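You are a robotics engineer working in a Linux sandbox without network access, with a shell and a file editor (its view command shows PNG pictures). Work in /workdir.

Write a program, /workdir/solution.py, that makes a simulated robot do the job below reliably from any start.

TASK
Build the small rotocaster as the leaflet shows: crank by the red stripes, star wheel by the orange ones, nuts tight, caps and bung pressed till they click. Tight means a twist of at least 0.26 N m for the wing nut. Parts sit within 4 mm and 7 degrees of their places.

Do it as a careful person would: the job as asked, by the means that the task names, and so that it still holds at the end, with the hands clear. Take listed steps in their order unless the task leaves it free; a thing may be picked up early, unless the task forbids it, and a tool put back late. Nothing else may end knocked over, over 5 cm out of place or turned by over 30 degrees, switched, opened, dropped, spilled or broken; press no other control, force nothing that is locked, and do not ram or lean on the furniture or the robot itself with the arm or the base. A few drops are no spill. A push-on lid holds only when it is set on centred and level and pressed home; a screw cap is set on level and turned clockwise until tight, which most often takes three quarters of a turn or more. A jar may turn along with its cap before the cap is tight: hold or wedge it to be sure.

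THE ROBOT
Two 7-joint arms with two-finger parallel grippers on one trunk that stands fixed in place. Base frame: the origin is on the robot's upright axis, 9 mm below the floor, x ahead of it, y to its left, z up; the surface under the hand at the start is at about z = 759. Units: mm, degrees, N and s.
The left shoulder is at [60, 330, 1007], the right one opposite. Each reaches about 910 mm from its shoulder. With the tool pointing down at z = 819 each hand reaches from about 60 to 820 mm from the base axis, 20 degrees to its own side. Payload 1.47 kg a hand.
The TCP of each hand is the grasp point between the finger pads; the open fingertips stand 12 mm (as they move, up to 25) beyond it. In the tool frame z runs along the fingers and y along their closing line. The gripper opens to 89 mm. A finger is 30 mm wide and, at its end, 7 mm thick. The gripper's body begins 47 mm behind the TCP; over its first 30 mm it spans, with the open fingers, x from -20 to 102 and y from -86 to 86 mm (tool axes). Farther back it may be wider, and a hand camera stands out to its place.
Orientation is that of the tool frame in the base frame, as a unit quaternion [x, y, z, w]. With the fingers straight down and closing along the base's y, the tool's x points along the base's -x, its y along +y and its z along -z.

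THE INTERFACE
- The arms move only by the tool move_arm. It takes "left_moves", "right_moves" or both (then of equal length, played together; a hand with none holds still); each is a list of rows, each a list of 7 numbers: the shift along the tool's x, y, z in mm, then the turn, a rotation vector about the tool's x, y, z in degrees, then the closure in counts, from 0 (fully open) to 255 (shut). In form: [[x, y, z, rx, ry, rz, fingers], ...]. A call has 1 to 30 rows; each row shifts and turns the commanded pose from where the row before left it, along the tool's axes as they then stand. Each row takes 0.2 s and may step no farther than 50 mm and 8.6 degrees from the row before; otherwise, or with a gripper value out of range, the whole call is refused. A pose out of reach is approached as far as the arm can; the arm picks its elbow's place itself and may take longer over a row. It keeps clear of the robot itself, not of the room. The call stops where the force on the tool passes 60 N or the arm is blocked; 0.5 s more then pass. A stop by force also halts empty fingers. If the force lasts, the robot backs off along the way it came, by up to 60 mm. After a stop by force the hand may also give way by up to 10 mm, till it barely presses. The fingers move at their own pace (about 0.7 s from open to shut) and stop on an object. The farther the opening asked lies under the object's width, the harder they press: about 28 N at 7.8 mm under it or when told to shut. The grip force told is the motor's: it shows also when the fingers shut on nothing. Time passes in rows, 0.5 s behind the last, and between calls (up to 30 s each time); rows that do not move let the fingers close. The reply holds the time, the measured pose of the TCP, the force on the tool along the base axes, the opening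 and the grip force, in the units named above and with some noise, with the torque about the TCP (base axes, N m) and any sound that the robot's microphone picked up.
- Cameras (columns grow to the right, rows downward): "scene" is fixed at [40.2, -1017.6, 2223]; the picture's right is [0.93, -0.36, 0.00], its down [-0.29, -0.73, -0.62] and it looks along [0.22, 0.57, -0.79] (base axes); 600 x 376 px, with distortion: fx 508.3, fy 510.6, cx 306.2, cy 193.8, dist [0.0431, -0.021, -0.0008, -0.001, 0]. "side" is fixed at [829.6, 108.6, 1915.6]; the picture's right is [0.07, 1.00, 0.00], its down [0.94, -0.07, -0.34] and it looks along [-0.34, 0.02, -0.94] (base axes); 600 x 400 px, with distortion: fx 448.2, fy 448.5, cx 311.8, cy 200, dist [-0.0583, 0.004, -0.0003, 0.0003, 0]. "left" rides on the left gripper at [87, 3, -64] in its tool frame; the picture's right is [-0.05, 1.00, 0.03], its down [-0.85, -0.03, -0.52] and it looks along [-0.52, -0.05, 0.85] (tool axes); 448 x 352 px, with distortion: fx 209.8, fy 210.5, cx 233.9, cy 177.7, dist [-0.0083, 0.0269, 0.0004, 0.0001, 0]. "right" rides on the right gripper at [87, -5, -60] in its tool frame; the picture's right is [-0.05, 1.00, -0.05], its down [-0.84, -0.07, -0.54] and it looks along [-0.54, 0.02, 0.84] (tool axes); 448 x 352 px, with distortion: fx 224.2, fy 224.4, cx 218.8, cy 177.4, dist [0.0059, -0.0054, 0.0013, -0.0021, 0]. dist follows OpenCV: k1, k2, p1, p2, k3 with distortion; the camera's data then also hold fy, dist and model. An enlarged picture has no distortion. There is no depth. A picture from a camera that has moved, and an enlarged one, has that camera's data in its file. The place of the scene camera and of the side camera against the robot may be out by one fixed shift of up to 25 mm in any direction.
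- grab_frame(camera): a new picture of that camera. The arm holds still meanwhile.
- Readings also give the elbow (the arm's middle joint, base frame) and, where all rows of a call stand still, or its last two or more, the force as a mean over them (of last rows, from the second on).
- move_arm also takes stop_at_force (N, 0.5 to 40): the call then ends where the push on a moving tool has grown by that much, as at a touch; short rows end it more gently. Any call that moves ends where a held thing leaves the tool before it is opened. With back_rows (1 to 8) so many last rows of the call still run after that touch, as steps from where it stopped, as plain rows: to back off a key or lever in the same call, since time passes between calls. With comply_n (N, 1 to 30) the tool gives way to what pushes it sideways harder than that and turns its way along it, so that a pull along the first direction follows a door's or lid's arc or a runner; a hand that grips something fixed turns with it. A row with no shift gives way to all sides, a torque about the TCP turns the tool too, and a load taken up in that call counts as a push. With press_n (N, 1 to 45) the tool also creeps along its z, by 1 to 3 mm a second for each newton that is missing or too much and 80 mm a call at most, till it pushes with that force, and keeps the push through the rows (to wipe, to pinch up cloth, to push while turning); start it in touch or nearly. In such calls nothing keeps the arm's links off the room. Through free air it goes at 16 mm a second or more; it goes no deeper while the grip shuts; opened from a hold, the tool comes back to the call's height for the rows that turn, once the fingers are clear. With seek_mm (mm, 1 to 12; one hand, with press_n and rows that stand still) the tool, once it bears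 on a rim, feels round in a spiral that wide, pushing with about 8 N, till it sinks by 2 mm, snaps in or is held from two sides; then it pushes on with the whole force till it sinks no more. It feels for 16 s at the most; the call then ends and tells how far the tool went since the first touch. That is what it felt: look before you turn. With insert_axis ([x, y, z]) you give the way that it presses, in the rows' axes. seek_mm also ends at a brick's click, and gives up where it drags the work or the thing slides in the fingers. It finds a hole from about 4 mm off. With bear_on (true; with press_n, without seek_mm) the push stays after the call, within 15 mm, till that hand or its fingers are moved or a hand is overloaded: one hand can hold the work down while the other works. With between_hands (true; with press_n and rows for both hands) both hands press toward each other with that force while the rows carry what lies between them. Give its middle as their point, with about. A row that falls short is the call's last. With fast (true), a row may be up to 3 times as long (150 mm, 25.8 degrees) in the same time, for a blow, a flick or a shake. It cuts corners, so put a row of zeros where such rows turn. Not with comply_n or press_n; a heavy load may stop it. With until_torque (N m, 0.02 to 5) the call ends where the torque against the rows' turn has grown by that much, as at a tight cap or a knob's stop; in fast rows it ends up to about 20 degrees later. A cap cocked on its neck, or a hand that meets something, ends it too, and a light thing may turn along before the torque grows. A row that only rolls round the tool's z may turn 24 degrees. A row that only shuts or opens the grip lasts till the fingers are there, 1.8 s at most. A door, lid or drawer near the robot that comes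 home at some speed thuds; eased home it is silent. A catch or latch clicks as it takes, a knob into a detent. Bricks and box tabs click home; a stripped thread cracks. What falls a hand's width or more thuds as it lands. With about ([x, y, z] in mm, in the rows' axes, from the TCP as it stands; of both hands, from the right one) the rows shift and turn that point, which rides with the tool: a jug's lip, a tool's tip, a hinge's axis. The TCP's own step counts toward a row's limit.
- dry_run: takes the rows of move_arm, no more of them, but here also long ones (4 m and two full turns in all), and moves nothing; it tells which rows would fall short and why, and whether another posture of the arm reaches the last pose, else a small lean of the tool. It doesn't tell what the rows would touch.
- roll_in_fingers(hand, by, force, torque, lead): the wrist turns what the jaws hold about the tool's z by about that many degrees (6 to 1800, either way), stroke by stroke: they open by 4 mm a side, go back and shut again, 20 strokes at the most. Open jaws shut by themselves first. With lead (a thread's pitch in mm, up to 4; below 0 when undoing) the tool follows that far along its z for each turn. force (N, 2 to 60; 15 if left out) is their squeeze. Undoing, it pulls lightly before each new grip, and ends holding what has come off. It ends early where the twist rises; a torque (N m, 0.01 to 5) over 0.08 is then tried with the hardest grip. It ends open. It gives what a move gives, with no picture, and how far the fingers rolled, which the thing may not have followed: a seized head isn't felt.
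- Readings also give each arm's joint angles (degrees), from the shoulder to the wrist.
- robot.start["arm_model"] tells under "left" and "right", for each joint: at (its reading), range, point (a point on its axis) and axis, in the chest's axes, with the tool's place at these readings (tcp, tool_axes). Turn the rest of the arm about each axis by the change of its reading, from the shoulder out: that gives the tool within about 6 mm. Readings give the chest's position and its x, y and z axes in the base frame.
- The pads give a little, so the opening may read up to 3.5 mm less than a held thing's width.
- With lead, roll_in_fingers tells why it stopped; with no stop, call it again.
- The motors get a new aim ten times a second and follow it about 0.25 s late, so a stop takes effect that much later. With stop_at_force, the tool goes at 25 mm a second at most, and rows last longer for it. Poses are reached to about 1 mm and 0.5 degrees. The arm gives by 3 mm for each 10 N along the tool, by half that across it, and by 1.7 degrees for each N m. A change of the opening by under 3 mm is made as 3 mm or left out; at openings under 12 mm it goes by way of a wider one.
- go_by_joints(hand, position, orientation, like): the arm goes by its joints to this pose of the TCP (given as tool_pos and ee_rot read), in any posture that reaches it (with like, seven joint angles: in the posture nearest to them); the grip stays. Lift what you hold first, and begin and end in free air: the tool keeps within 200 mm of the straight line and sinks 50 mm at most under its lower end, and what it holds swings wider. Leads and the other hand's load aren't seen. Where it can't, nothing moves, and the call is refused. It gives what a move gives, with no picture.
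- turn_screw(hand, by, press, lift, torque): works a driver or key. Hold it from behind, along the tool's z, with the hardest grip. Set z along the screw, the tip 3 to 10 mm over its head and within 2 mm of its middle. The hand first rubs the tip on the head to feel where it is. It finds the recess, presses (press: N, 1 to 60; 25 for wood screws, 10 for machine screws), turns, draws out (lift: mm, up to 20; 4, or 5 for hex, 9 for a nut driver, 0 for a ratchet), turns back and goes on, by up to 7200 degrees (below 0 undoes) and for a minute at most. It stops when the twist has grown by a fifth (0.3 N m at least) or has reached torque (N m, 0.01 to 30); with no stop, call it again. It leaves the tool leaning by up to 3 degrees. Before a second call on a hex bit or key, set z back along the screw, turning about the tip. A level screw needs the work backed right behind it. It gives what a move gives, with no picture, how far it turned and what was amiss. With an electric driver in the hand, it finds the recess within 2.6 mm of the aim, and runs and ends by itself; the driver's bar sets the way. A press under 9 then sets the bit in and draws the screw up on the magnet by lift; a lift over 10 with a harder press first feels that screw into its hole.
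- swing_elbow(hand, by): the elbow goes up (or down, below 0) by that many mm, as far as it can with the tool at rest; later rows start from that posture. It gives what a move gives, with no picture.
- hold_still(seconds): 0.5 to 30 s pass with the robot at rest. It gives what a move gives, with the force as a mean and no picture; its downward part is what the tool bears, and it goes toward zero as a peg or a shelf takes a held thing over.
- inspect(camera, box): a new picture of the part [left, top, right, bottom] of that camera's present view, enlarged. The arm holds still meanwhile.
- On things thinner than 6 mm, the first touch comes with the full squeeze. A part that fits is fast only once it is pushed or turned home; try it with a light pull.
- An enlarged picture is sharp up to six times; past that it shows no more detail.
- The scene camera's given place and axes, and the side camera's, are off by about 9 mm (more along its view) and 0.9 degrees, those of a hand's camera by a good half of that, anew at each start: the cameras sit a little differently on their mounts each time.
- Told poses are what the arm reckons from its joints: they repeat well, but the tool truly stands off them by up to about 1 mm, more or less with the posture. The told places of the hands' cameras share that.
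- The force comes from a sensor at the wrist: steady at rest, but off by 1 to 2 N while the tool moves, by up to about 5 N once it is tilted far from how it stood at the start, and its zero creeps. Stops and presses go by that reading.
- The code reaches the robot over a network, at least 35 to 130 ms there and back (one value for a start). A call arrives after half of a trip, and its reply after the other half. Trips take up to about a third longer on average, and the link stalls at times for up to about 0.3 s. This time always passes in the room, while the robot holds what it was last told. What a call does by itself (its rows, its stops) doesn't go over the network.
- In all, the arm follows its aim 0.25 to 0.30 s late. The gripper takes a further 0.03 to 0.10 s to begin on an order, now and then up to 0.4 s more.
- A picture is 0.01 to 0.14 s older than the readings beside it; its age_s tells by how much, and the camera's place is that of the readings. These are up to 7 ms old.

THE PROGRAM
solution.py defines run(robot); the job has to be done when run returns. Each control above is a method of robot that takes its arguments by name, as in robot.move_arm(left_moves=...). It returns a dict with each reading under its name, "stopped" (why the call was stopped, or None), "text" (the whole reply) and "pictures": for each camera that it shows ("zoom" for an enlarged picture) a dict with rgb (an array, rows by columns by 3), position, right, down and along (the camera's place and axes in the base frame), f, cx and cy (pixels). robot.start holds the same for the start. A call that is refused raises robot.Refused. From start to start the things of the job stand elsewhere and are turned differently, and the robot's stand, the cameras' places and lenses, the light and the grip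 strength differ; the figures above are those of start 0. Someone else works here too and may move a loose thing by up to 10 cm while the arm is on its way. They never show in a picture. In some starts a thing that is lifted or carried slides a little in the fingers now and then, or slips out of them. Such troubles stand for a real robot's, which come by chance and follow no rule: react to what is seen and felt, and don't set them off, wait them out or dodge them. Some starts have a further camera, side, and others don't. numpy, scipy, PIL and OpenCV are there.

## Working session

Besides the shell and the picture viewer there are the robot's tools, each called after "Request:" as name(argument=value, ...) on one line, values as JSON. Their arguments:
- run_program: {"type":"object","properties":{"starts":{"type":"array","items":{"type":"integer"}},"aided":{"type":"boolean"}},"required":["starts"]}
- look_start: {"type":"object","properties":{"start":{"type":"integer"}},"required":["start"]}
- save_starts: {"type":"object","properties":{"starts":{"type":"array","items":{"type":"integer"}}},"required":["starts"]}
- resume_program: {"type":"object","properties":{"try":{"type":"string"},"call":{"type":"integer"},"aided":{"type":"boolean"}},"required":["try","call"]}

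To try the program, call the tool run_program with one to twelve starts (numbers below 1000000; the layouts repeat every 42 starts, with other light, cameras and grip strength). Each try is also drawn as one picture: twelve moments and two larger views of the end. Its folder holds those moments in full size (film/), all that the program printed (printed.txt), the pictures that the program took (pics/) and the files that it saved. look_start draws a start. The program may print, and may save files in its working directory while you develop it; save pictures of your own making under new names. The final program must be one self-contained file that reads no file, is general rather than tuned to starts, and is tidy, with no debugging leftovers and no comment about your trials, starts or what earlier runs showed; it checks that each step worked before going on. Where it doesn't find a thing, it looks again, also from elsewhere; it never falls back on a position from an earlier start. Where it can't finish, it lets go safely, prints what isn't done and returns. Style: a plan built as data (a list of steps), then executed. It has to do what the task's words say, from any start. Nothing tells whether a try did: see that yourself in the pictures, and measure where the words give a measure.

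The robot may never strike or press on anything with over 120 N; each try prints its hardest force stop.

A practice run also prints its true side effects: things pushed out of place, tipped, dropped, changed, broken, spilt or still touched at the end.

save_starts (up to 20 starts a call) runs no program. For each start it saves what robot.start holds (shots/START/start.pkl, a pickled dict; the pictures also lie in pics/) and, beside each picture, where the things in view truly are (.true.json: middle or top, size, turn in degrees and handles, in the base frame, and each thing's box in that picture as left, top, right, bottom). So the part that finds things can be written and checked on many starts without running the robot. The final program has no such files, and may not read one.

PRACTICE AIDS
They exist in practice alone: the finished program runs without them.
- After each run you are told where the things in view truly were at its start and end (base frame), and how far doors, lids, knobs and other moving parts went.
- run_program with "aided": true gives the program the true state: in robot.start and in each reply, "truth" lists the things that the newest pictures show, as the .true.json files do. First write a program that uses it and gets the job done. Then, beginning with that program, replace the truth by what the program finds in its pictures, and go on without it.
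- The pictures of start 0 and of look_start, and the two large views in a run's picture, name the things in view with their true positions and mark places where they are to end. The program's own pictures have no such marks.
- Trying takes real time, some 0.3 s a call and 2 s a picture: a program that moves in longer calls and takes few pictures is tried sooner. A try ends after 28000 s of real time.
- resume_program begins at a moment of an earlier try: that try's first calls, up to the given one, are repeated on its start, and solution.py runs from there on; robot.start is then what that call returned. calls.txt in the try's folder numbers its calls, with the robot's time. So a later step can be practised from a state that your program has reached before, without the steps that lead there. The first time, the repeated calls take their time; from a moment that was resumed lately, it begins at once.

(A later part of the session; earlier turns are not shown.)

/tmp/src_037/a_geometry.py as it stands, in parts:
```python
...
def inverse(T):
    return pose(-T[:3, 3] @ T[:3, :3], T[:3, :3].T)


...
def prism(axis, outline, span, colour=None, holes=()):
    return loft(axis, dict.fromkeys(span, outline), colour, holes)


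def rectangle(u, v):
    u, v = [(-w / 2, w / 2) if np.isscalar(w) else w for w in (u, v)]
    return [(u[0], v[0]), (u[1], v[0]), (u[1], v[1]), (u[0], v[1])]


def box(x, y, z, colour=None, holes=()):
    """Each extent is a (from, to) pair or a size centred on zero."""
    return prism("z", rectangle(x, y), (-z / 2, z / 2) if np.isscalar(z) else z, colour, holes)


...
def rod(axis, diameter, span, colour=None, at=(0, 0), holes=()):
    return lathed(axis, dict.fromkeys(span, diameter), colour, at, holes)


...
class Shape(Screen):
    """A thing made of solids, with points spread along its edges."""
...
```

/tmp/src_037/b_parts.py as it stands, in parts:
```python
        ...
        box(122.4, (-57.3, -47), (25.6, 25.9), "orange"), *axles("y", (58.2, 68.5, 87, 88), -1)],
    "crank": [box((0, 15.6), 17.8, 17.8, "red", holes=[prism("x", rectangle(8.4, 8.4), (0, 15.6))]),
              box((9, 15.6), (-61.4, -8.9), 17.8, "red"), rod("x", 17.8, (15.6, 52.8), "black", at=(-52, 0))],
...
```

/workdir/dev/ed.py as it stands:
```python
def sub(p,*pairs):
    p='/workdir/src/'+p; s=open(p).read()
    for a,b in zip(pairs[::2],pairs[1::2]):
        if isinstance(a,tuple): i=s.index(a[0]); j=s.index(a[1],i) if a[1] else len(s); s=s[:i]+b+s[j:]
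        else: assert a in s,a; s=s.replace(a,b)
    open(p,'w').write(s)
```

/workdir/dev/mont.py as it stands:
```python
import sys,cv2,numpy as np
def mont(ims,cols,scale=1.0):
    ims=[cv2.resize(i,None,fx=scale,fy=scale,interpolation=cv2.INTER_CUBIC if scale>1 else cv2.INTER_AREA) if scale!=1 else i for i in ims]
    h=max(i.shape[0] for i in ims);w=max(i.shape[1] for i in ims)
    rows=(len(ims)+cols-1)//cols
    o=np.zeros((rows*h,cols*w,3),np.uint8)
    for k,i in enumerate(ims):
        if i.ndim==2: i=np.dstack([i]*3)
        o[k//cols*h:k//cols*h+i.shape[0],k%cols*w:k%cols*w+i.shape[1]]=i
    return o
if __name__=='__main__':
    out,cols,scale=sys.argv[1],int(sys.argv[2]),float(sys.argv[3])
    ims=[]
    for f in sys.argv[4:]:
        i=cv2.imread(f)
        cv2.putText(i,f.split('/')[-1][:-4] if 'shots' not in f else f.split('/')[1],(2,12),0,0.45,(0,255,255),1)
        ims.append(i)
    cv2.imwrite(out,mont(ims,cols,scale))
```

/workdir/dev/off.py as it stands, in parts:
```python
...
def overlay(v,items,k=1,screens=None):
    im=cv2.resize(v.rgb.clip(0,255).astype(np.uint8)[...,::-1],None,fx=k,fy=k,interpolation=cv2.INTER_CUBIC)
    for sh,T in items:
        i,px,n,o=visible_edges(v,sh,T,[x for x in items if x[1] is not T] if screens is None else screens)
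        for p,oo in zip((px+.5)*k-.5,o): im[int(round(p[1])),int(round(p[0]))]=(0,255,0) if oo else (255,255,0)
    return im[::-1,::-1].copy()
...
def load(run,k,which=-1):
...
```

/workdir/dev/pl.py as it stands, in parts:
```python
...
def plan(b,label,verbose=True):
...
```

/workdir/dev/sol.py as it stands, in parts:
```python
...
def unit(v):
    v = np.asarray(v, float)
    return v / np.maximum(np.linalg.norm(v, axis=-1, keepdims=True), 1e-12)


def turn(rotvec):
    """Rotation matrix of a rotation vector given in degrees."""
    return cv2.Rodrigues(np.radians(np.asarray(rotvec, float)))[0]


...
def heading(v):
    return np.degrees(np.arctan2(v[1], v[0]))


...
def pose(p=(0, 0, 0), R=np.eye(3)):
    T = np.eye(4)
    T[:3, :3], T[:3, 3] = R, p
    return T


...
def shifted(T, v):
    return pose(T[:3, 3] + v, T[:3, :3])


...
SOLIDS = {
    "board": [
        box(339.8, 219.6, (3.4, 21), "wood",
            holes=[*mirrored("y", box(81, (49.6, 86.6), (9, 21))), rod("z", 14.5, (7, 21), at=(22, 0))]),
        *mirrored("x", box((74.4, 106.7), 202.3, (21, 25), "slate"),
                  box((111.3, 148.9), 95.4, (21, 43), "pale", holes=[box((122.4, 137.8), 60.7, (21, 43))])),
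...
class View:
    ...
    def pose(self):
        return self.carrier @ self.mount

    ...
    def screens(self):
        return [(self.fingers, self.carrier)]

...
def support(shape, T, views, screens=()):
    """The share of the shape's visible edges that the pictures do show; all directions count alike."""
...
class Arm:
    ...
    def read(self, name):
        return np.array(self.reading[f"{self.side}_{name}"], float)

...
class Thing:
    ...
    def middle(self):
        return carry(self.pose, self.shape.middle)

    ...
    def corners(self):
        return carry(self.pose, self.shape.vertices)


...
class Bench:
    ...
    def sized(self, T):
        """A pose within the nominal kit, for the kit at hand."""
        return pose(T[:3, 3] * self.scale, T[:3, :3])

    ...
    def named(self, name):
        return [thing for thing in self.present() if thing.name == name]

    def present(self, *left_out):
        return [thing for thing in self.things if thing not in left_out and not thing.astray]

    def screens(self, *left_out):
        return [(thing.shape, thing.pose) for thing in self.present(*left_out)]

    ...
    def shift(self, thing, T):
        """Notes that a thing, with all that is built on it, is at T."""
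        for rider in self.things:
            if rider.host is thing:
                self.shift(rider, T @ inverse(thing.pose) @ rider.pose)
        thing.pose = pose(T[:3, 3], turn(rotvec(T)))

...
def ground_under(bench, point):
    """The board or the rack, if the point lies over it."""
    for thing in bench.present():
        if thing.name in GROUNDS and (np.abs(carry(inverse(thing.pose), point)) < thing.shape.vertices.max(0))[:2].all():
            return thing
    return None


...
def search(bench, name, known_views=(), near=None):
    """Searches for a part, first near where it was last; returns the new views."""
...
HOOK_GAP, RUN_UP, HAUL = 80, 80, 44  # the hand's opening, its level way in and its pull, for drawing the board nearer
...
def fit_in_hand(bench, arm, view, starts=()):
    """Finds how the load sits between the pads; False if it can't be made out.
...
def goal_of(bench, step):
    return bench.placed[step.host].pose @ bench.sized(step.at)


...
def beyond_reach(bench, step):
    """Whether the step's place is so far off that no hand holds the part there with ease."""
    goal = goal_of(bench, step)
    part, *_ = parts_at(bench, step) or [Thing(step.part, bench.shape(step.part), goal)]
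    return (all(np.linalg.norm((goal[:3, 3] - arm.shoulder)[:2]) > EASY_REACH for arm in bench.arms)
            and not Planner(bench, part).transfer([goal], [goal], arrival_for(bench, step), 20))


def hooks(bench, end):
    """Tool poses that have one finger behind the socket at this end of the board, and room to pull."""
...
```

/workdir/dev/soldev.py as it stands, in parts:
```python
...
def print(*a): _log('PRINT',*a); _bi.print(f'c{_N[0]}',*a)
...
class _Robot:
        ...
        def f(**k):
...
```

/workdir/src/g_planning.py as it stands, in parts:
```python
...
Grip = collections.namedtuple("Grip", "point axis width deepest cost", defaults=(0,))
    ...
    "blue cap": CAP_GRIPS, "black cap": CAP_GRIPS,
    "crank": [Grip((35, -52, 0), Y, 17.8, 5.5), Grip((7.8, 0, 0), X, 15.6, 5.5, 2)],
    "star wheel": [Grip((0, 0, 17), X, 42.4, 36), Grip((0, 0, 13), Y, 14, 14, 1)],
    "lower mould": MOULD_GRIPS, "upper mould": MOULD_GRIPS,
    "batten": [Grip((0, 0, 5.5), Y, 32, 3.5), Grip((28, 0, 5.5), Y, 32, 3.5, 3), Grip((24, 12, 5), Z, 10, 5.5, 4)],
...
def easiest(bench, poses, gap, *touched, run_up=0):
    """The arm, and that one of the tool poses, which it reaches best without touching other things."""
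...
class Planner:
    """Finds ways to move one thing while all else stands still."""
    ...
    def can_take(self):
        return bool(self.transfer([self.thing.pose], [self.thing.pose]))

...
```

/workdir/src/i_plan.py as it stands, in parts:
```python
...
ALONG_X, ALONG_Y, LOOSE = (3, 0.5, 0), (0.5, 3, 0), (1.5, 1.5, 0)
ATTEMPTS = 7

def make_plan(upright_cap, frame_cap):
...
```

View /tmp/s.png

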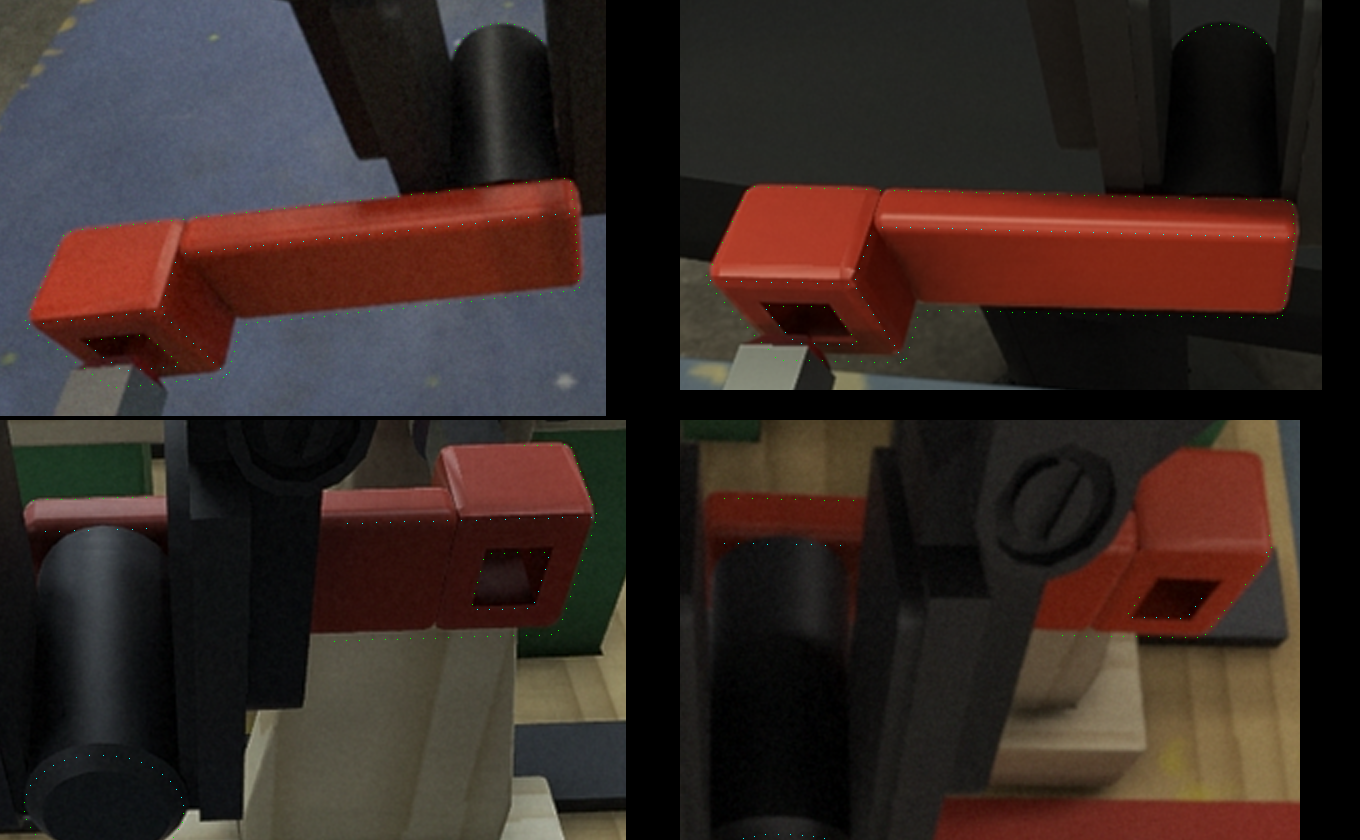

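```bash
cd /workdir/dev; sed -n 121,233p ../src/a_geometry.py | head -75; cat > cr.py <<'E'
from off import *
def oc(a,b,c):
    (a0,a1),(b0,b1)=a,b
    return [(a0+c,b0),(a1-c,b0),(a1,b0+c),(a1,b1-c),(a1-c,b1),(a0+c,b1),(a0,b1-c),(a0,b0+c)]
def shr(s,e=0.3): return [box((s,16-s),18-2*s,18-2*s,"red",holes=[prism("x",rectangle(8.4,8.4),(s,16-s))]),box((9+s,16-s),(-62+e,-9+s),18-2*s,"red"),rod("x",17.8,(16-s,52.8),"black",at=(-52,0))]
VAR={'now':SOLIDS['crank'],'s.4':shr(.4),'s.55':shr(.55),'s.7':shr(.7)}
R={n:[] for n in VAR}
for r in sorted(glob.glob('/workdir/runs/03[147]_start*')):
    run,k=int(r.split('/')[-1][:3]),int(r.split('start')[-1])
    try: b,V=load(run,k,'crank')
    except IndexError: continue
    D=[i for i,d in enumerate(list.__iter__(V)) if d['hold'] is not None and any(f[0]=='crank' for f in d['fits'])][:2]
    vs=[V[i] for i in D]; f=[f for f in vs[0].d['fits'] if f[0]=='crank'][0]; hold0=inverse(vs[0].carrier)@f[1]
    t=b.named('crank')[0]
    for n,S in VAR.items():
        t.shape=Shape(S,b.scale); arm=NS(load=t,hold=hold0,gap=vs[0].gap)
        for v in vs+vs[1:]: fit_in_hand(b,arm,v,[(0,0),(5,0)])
        R[n].append([*(arm.hold-hold0)[:3,3],support(t.shape,t.pose,[v],b.screens(t))])
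        if k==25: print(n,np.round(R[n][-1],2))
for n,r in R.items(): r=np.array(r); print(n,r.mean(0),r.std(0),np.abs(r).max(0))
E
python3 cr.py
```

```text
    def crossing(self, points, rays):
        """Where points + t * rays enter and leave the body."""
        speed = rays @ self.normals.T
        speed[np.abs(speed) < 1e-9] = 1e-9
        t = (self.offsets - points @ self.normals.T) / speed
        return np.where(speed < 0, t, -np.inf).max(1), np.where(speed > 0, t, np.inf).min(1)

    def hides(self, points, eye):
        """Which points can't be seen from the eye because of this body."""
        rays = eye - points
        length = np.linalg.norm(rays, axis=1)
        rays = rays / length[:, None]
        hidden = np.linalg.norm(np.cross(self.middle - points, rays), axis=1) < self.radius
        if hidden.any():
            points, rays = points[hidden], rays[hidden]
            enter, leave = self.crossing(points, rays)
            enter, leave = np.maximum(enter, 0), np.minimum(leave, length[hidden])
            through = leave - enter
            for hole in self.holes:
                a, b = hole.crossing(points, rays)
                through -= np.maximum(np.minimum(b, leave) - np.maximum(a, enter), 0)
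            hidden[hidden] = through > 0.1
        return hidden


def loft(axis, sections, colour=None, holes=(), smooth=False):
    """A solid along "x", "y" or "z"; sections maps places on that axis to outlines across it."""
    return Solid([np.insert(np.array(outline, float), "xyz".index(axis), at, axis=1)
                  for at, outline in sections.items()], colour, holes, smooth)


def prism(axis, outline, span, colour=None, holes=()):
    return loft(axis, dict.fromkeys(span, outline), colour, holes)


def rectangle(u, v):
    u, v = [(-w / 2, w / 2) if np.isscalar(w) else w for w in (u, v)]
    return [(u[0], v[0]), (u[1], v[0]), (u[1], v[1]), (u[0], v[1])]


def box(x, y, z, colour=None, holes=()):
    """Each extent is a (from, to) pair or a size centred on zero."""
    return prism("z", rectangle(x, y), (-z / 2, z / 2) if np.isscalar(z) else z, colour, holes)


def lathed(axis, diameters, colour=None, at=(0, 0), holes=()):
    """A round solid; diameters maps places on its axis to its diameter there."""
    a = np.linspace(0, 2 * np.pi, 20, endpoint=False)
    circle = np.c_[np.cos(a), np.sin(a)] * 0.503
    return loft(axis, {place: circle * size + at for place, size in diameters.items()}, colour, holes, True)


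def rod(axis, diameter, span, colour=None, at=(0, 0), holes=()):
    return lathed(axis, dict.fromkeys(span, diameter), colour, at, holes)


def mirrored(axis, *solids):
    flip = 1 - 2 * np.eye(3)["xyz".index(axis)]
    return list(solids) + [solid.scaled(flip) for solid in solids]


class Screen:
    """Solids that may stand in the way of a view."""

    def __init__(self, solids):
        self.solids = solids
        self.vertices = np.vstack([solid.vertices for solid in solids])
        ends = np.cumsum([len(solid.vertices) for solid in solids])
        self.spans = [slice(end - len(solid.vertices), end) for solid, end in zip(solids, ends)]
        self.middle = (self.vertices.min(0) + self.vertices.max(0)) / 2
        self.radius = np.linalg.norm(self.vertices - self.middle, axis=1).max()

    def contains(self, points):
        return np.any([solid.contains(points) for solid in self.solids], axis=0)

now [-2.45  2.38  2.34  0.71]
s.4 [ 0.04 -0.08 -0.61  0.86]
s.55 [ 0.52 -0.35 -1.2   0.9 ]
s.7 [ 0.95 -0.35 -1.62  0.81]
now [-0.83  0.43  1.22  0.74] [1.29 1.09 1.57 0.07] [3.43 2.47 5.23 0.84]
s.4 [ 0.18 -0.29 -0.26  0.85] [1.25 0.47 1.05 0.08] [4.41 1.63 3.7  0.93]
s.55 [ 0.47 -0.41 -0.47  0.85] [1.11 0.43 1.23 0.1 ] [4.82 1.47 4.07 0.95]
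s.7 [ 1.21 -0.35 -1.19  0.82] [2.08 0.38 1.57 0.09] [11.07  1.57  7.58  0.94]
```

```bash
cd /workdir/dev; sed -i "s/^VAR=.*/VAR={'now':SOLIDS['crank'],'s.3':shr(.3,.2),'s.4':shr(.4),'s.4e':shr(.4,.1)}/; s/        if k==25: print.*//" cr.py; cat >> cr.py <<'E'
for i in range(len(R['now'])):
    if max(np.abs(R[n][i][:3]).max() for n in R if n!='now')>1.5: print(*[np.round(R[n][i],1) for n in R])
E
python3 cr.py; cat > drift.py <<'E'
import glob,re,numpy as np,collections
np.set_printoptions(precision=2,suppress=True)
A=collections.defaultdict(list); N=collections.defaultdict(list)
for r in sorted(glob.glob('/workdir/runs/03[147]_start*')):
    acc=None; cur=None
    for l in open(r+'/log.txt'):
        m=re.search(r' take (.*) (left|right) ',l)
        if m: acc=[np.zeros(3),0]; cur=m[1].replace('blue ','').replace('black ',''); N[cur].append(0)
        m=re.search(r'hand .*? \[(.*?)\] \[.*sup (.*)',l)
        if m and acc: acc[0]+=np.array(m[1].split(),float); acc[1]=float(m[2])
        if 'SHORT' in l:
            N[cur][-1]+=1
            if acc: A[cur].append([*acc[0],acc[1]]); acc=None
for n,a in A.items(): a=np.array(a); print(f'{n:12}',len(a),np.median(a,0),np.percentile(a,84,0)[:3]/2-np.percentile(a,16,0)[:3]/2,sorted(collections.Counter(x for x in N[n] if x).items()))
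E
python3 drift.py
```

```text
now [-0.83  0.43  1.22  0.74] [1.29 1.09 1.57 0.07] [3.43 2.47 5.23 0.84]
s.3 [-0.13  0.03  0.06  0.8 ] [1.35 0.57 1.13 0.08] [4.62 1.26 4.32 0.9 ]
s.4 [ 0.18 -0.29 -0.26  0.85] [1.25 0.47 1.05 0.08] [4.41 1.63 3.7  0.93]
s.4e [ 0.03 -0.15 -0.06  0.85] [0.94 0.4  0.85 0.1 ] [3.69 1.01 2.82 0.93]
[ 0.5 -0.1 -1.2  0.7] [ 1.1  0.1 -1.6  0.7] [ 1.5  0.1 -1.7  0.8] [ 1.5  0.1 -1.7  0.8]
[-2.2  2.5  5.2  0.7] [ 4.6 -0.9 -4.3  0.6] [ 4.4 -1.6 -3.7  0.6] [ 1.9  0.4 -0.2  0.5]
[-1.1  0.7  5.1  0.6] [ 1.7  0.1 -0.4  0.6] [ 0.6 -0.4  2.9  0.6] [ 0.6 -0.2  2.8  0.6]
[-3.4  1.9  2.9  0.7] [-1.9  0.8  1.2  0.8] [-0.6 -0.3 -0.4  0.9] [-0.7 -0.3 -0.3  0.9]
[ 3.3 -2.2  3.2  0.7] [ 3.4 -1.3  2.9  0.7] [ 4.3 -1.4  1.5  0.7] [ 3.7 -1.   2.3  0.7]
peg          32 [ 0.5   0.   -0.6   0.93] [0.4  0.2  0.25] [(1, 31), (2, 1)]
rest         62 [-0.1   0.    0.35  0.94] [0.5  0.25 0.86] [(1, 55), (2, 4), (3, 2), (6, 1)]
upright      64 [-0.1   0.    0.1   0.85] [0.8  0.35 0.54] [(1, 55), (2, 5), (3, 1), (4, 1), (12, 2)]
outer frame  30 [-0.3   0.    0.5   0.85] [0.5  0.27 0.51] [(1, 30)]
inner frame  30 [-0.1   0.1  -0.1   0.85] [0.6  0.22 0.42] [(1, 30)]
cap          127 [-0.3   0.    0.2   0.88] [0.94 0.34 0.84] [(1, 120), (3, 1), (12, 6)]
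crank        30 [-0.5  -0.05  0.    0.77] [0.87 0.75 0.52] [(1, 28), (7, 1), (12, 1)]
star wheel   29 [-0.1   0.   -0.3   0.83] [0.48 0.2  0.38] [(1, 29)]
lower mould  30 [-0.15  0.    0.    0.91] [0.3  0.22 0.53] [(1, 30)]
upper mould  29 [-0.2   0.    0.1   0.94] [0.4 0.2 0.3] [(1, 29)]
batten       28 [-0.05 -0.05 -0.1   0.9 ] [0.28 0.25 0.35] [(1, 27), (2, 1)]
wing nut     54 [-0.2   0.    0.05  0.9 ] [0.33 0.25 0.2 ] [(1, 52), (2, 1), (3, 1)]
bung         27 [ 0.2  -0.1   0.2   0.92] [0.48 0.24 0.35] [(1, 19), (2, 3), (4, 4), (8, 1)]
```

```bash
cd /workdir/dev; sed -i "s/^VAR=.*/VAR={'s.4e':shr(.4,.1)}; IM=[]/" cr.py; python3 - <<'E'
s=open('cr.py').read()
s=s[:s.index("for n,r in R.items()")]+"""        if np.abs(R[n][-1][:3]).max()>1.5 or R[n][-1][3]<.75: print(run,k,D,np.round(R[n][-1],2)); IM.append(overlay(v,[(t.shape,t.pose)],1))
cv2.imwrite('/tmp/s.png',np.hstack(IM[:4]))
"""
open('cr.py','w').write(s)
E
python3 cr.py
```

```text
31 17 [110, 112] [ 1.46  0.14 -1.73  0.77]
31 44 [100, 102] [ 1.92  0.43 -0.2   0.51]
31 49 [109, 111] [ 0.63 -0.2   2.82  0.62]
34 97 [103, 105] [ 3.69 -1.01  2.29  0.65]
```

View /tmp/s.png

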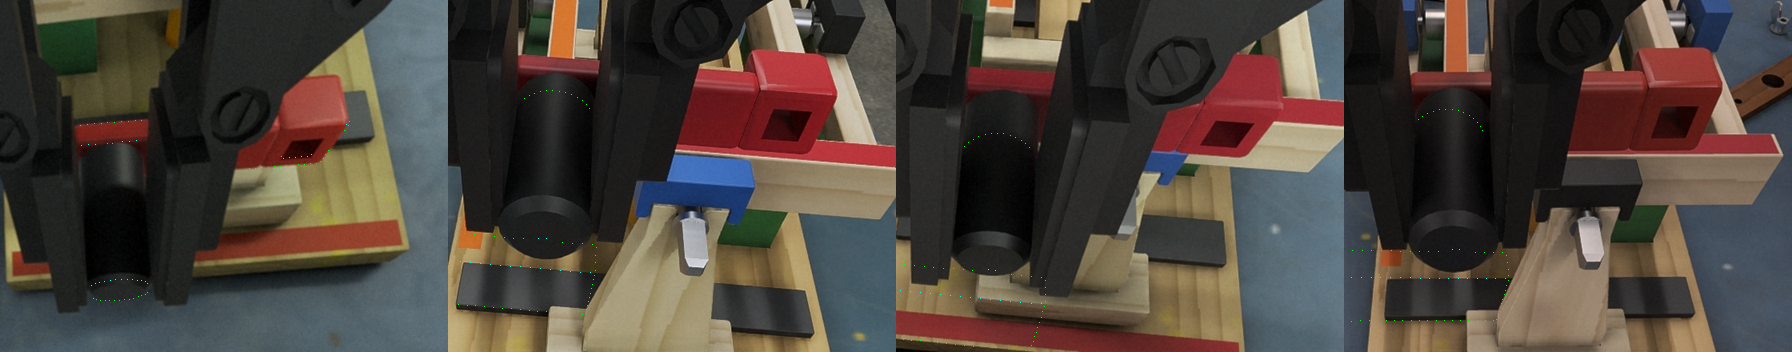

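```bash
cd /workdir/dev; cat > e.py <<'E'
from ed import sub
sub('b_parts.py',('''    "crank": [box((0, 15.6)''','''    "star wheel": [
'''),'''    "crank": [box((0.4, 15.6), 17.2, 17.2, "red", holes=[prism("x", rectangle(8.4, 8.4), (0.4, 15.6))]),
              box((9.4, 15.6), (-61.9, -8.6), 17.2, "red"), rod("x", 17.8, (15.6, 52.8), "black", at=(-52, 0))],
''')
sub('g_planning.py','Grip((7.8, 0, 0), X, 15.6, 5.5, 2)','Grip((8, 0, 0), X, 16, 5.5, 2)')
sub('i_plan.py','ATTEMPTS = 7','ATTEMPTS = 10')
E
python3 e.py; cd ..; python3 dev/build.py dev/log.py "_LIMIT=12000"; cd dev; cat > fuzz.py <<'E'
from pl import *
L=pickle.load(open('layouts.pkl','rb'))
def apart(t,others,gap):
    h=cv2.convexHull(np.float32((t.corners+gap*unit((t.corners-t.middle)*[1,1,0]))[:,:2]))
    return all(cv2.intersectConvexConvex(h,cv2.convexHull(np.float32(o.corners[:,:2])))[0]<=0 for o in others)
for seed in range(int(sys.argv[1]),int(sys.argv[2])):
    rnd=np.random.default_rng(seed); b=load(*L[seed%32],'peg')[0]; B=b.placed['board']
    d=np.array([np.clip(B.pose[0,3]+rnd.uniform(-40,50),390,640)-B.pose[0,3],np.clip(B.pose[1,3]+rnd.uniform(-70,70),-140,220)-B.pose[1,3],0]); d=np.round(d/5)*5
    for t in b.things: t.pose=shifted(t.pose,d)
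    b.bare=np.roll(b.bare,(int(d[0]/5),int(d[1]/5)),(0,1))
    for t in b.things:
        if t.name in('leaflet','rack') or ground_under(b,t.middle) in b.named('rack'): continue
        T=t.pose
        for _ in range(30):
            m=t.middle; t.pose=pose(m+rnd.normal(0,12*(t is not B),3)*[1,1,0],turn(Z*rnd.uniform(0,360)))@shifted(T,-m)
            if apart(t,b.present(t),22): break
            t.pose=T
    o=[]; t0=time.time(); head=f"{seed} {B.pose[:2,3].round()} {heading(B.pose[:3,0]):.0f}"
    for s in make_plan(*b.caps):
        if s.label in b.placed: continue
        for _ in range(4):
            if not beyond_reach(b,s): break
            end=B.pose@pose(R=turn(Z*180*(B.pose[0,0]>0)))
            try: easiest(b,hooks(b,end),HOOK_GAP,run_up=80); o.append('haul'); b.shift(B,shifted(B.pose,end[:3,0]*33))
            except Trouble: o.append('NOHAUL'); break
        r,t=plan(b,s.label,False)
        t=t or [t for t in b.named(s.part) if not t.host][0]
        if not r or len(r)>2 or max(p.cost for p in r)>30: o.append(f"{s.label}:"+('>'.join(f'{p.cost:.0f}' for p in r) or f'NONE{t.middle[:2].round()}{Planner(b,t).can_take()}'))
        t.pose,t.host,t.place=goal_of(b,s),b.placed[s.host],b.sized(s.at); b.placed[s.label]=t
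        if r: b.active=r[-1].arm
    print(head,round(time.time()-t0),*o,flush=True)
E
(nohup nice -n 19 python3 fuzz.py 0 96 > /tmp/fuzz.txt 2>&1 &); sleep 100; cat /tmp/fuzz.txt; df -h /workdir | tail -1
```

```text
0 [502. 112.] -151 37
1 [499. 113.] -24 48 plain-side upright's cap:3>26>2
/dev/vda        252G   12G   70G  14% /
```

```bash
cd /workdir; tail -3 solution.py | cut -c1-100; grep -c "def draw_nearer" solution.py; ls STOP 2>/dev/null; pgrep -af fuzz.py; cat /tmp/fuzz.txt
```

```text
_LIMIT=12000
1
0 [502. 112.] -151 37
1 [499. 113.] -24 48 plain-side upright's cap:3>26>2
2 [451.  -8.] -6 28
3 [429.   4.] -16 19
4 [575. 176.] 19 52
5 [557. 113.] 35 92 red-side upright's cap:2>27>2 plain-side upright's cap:34
```

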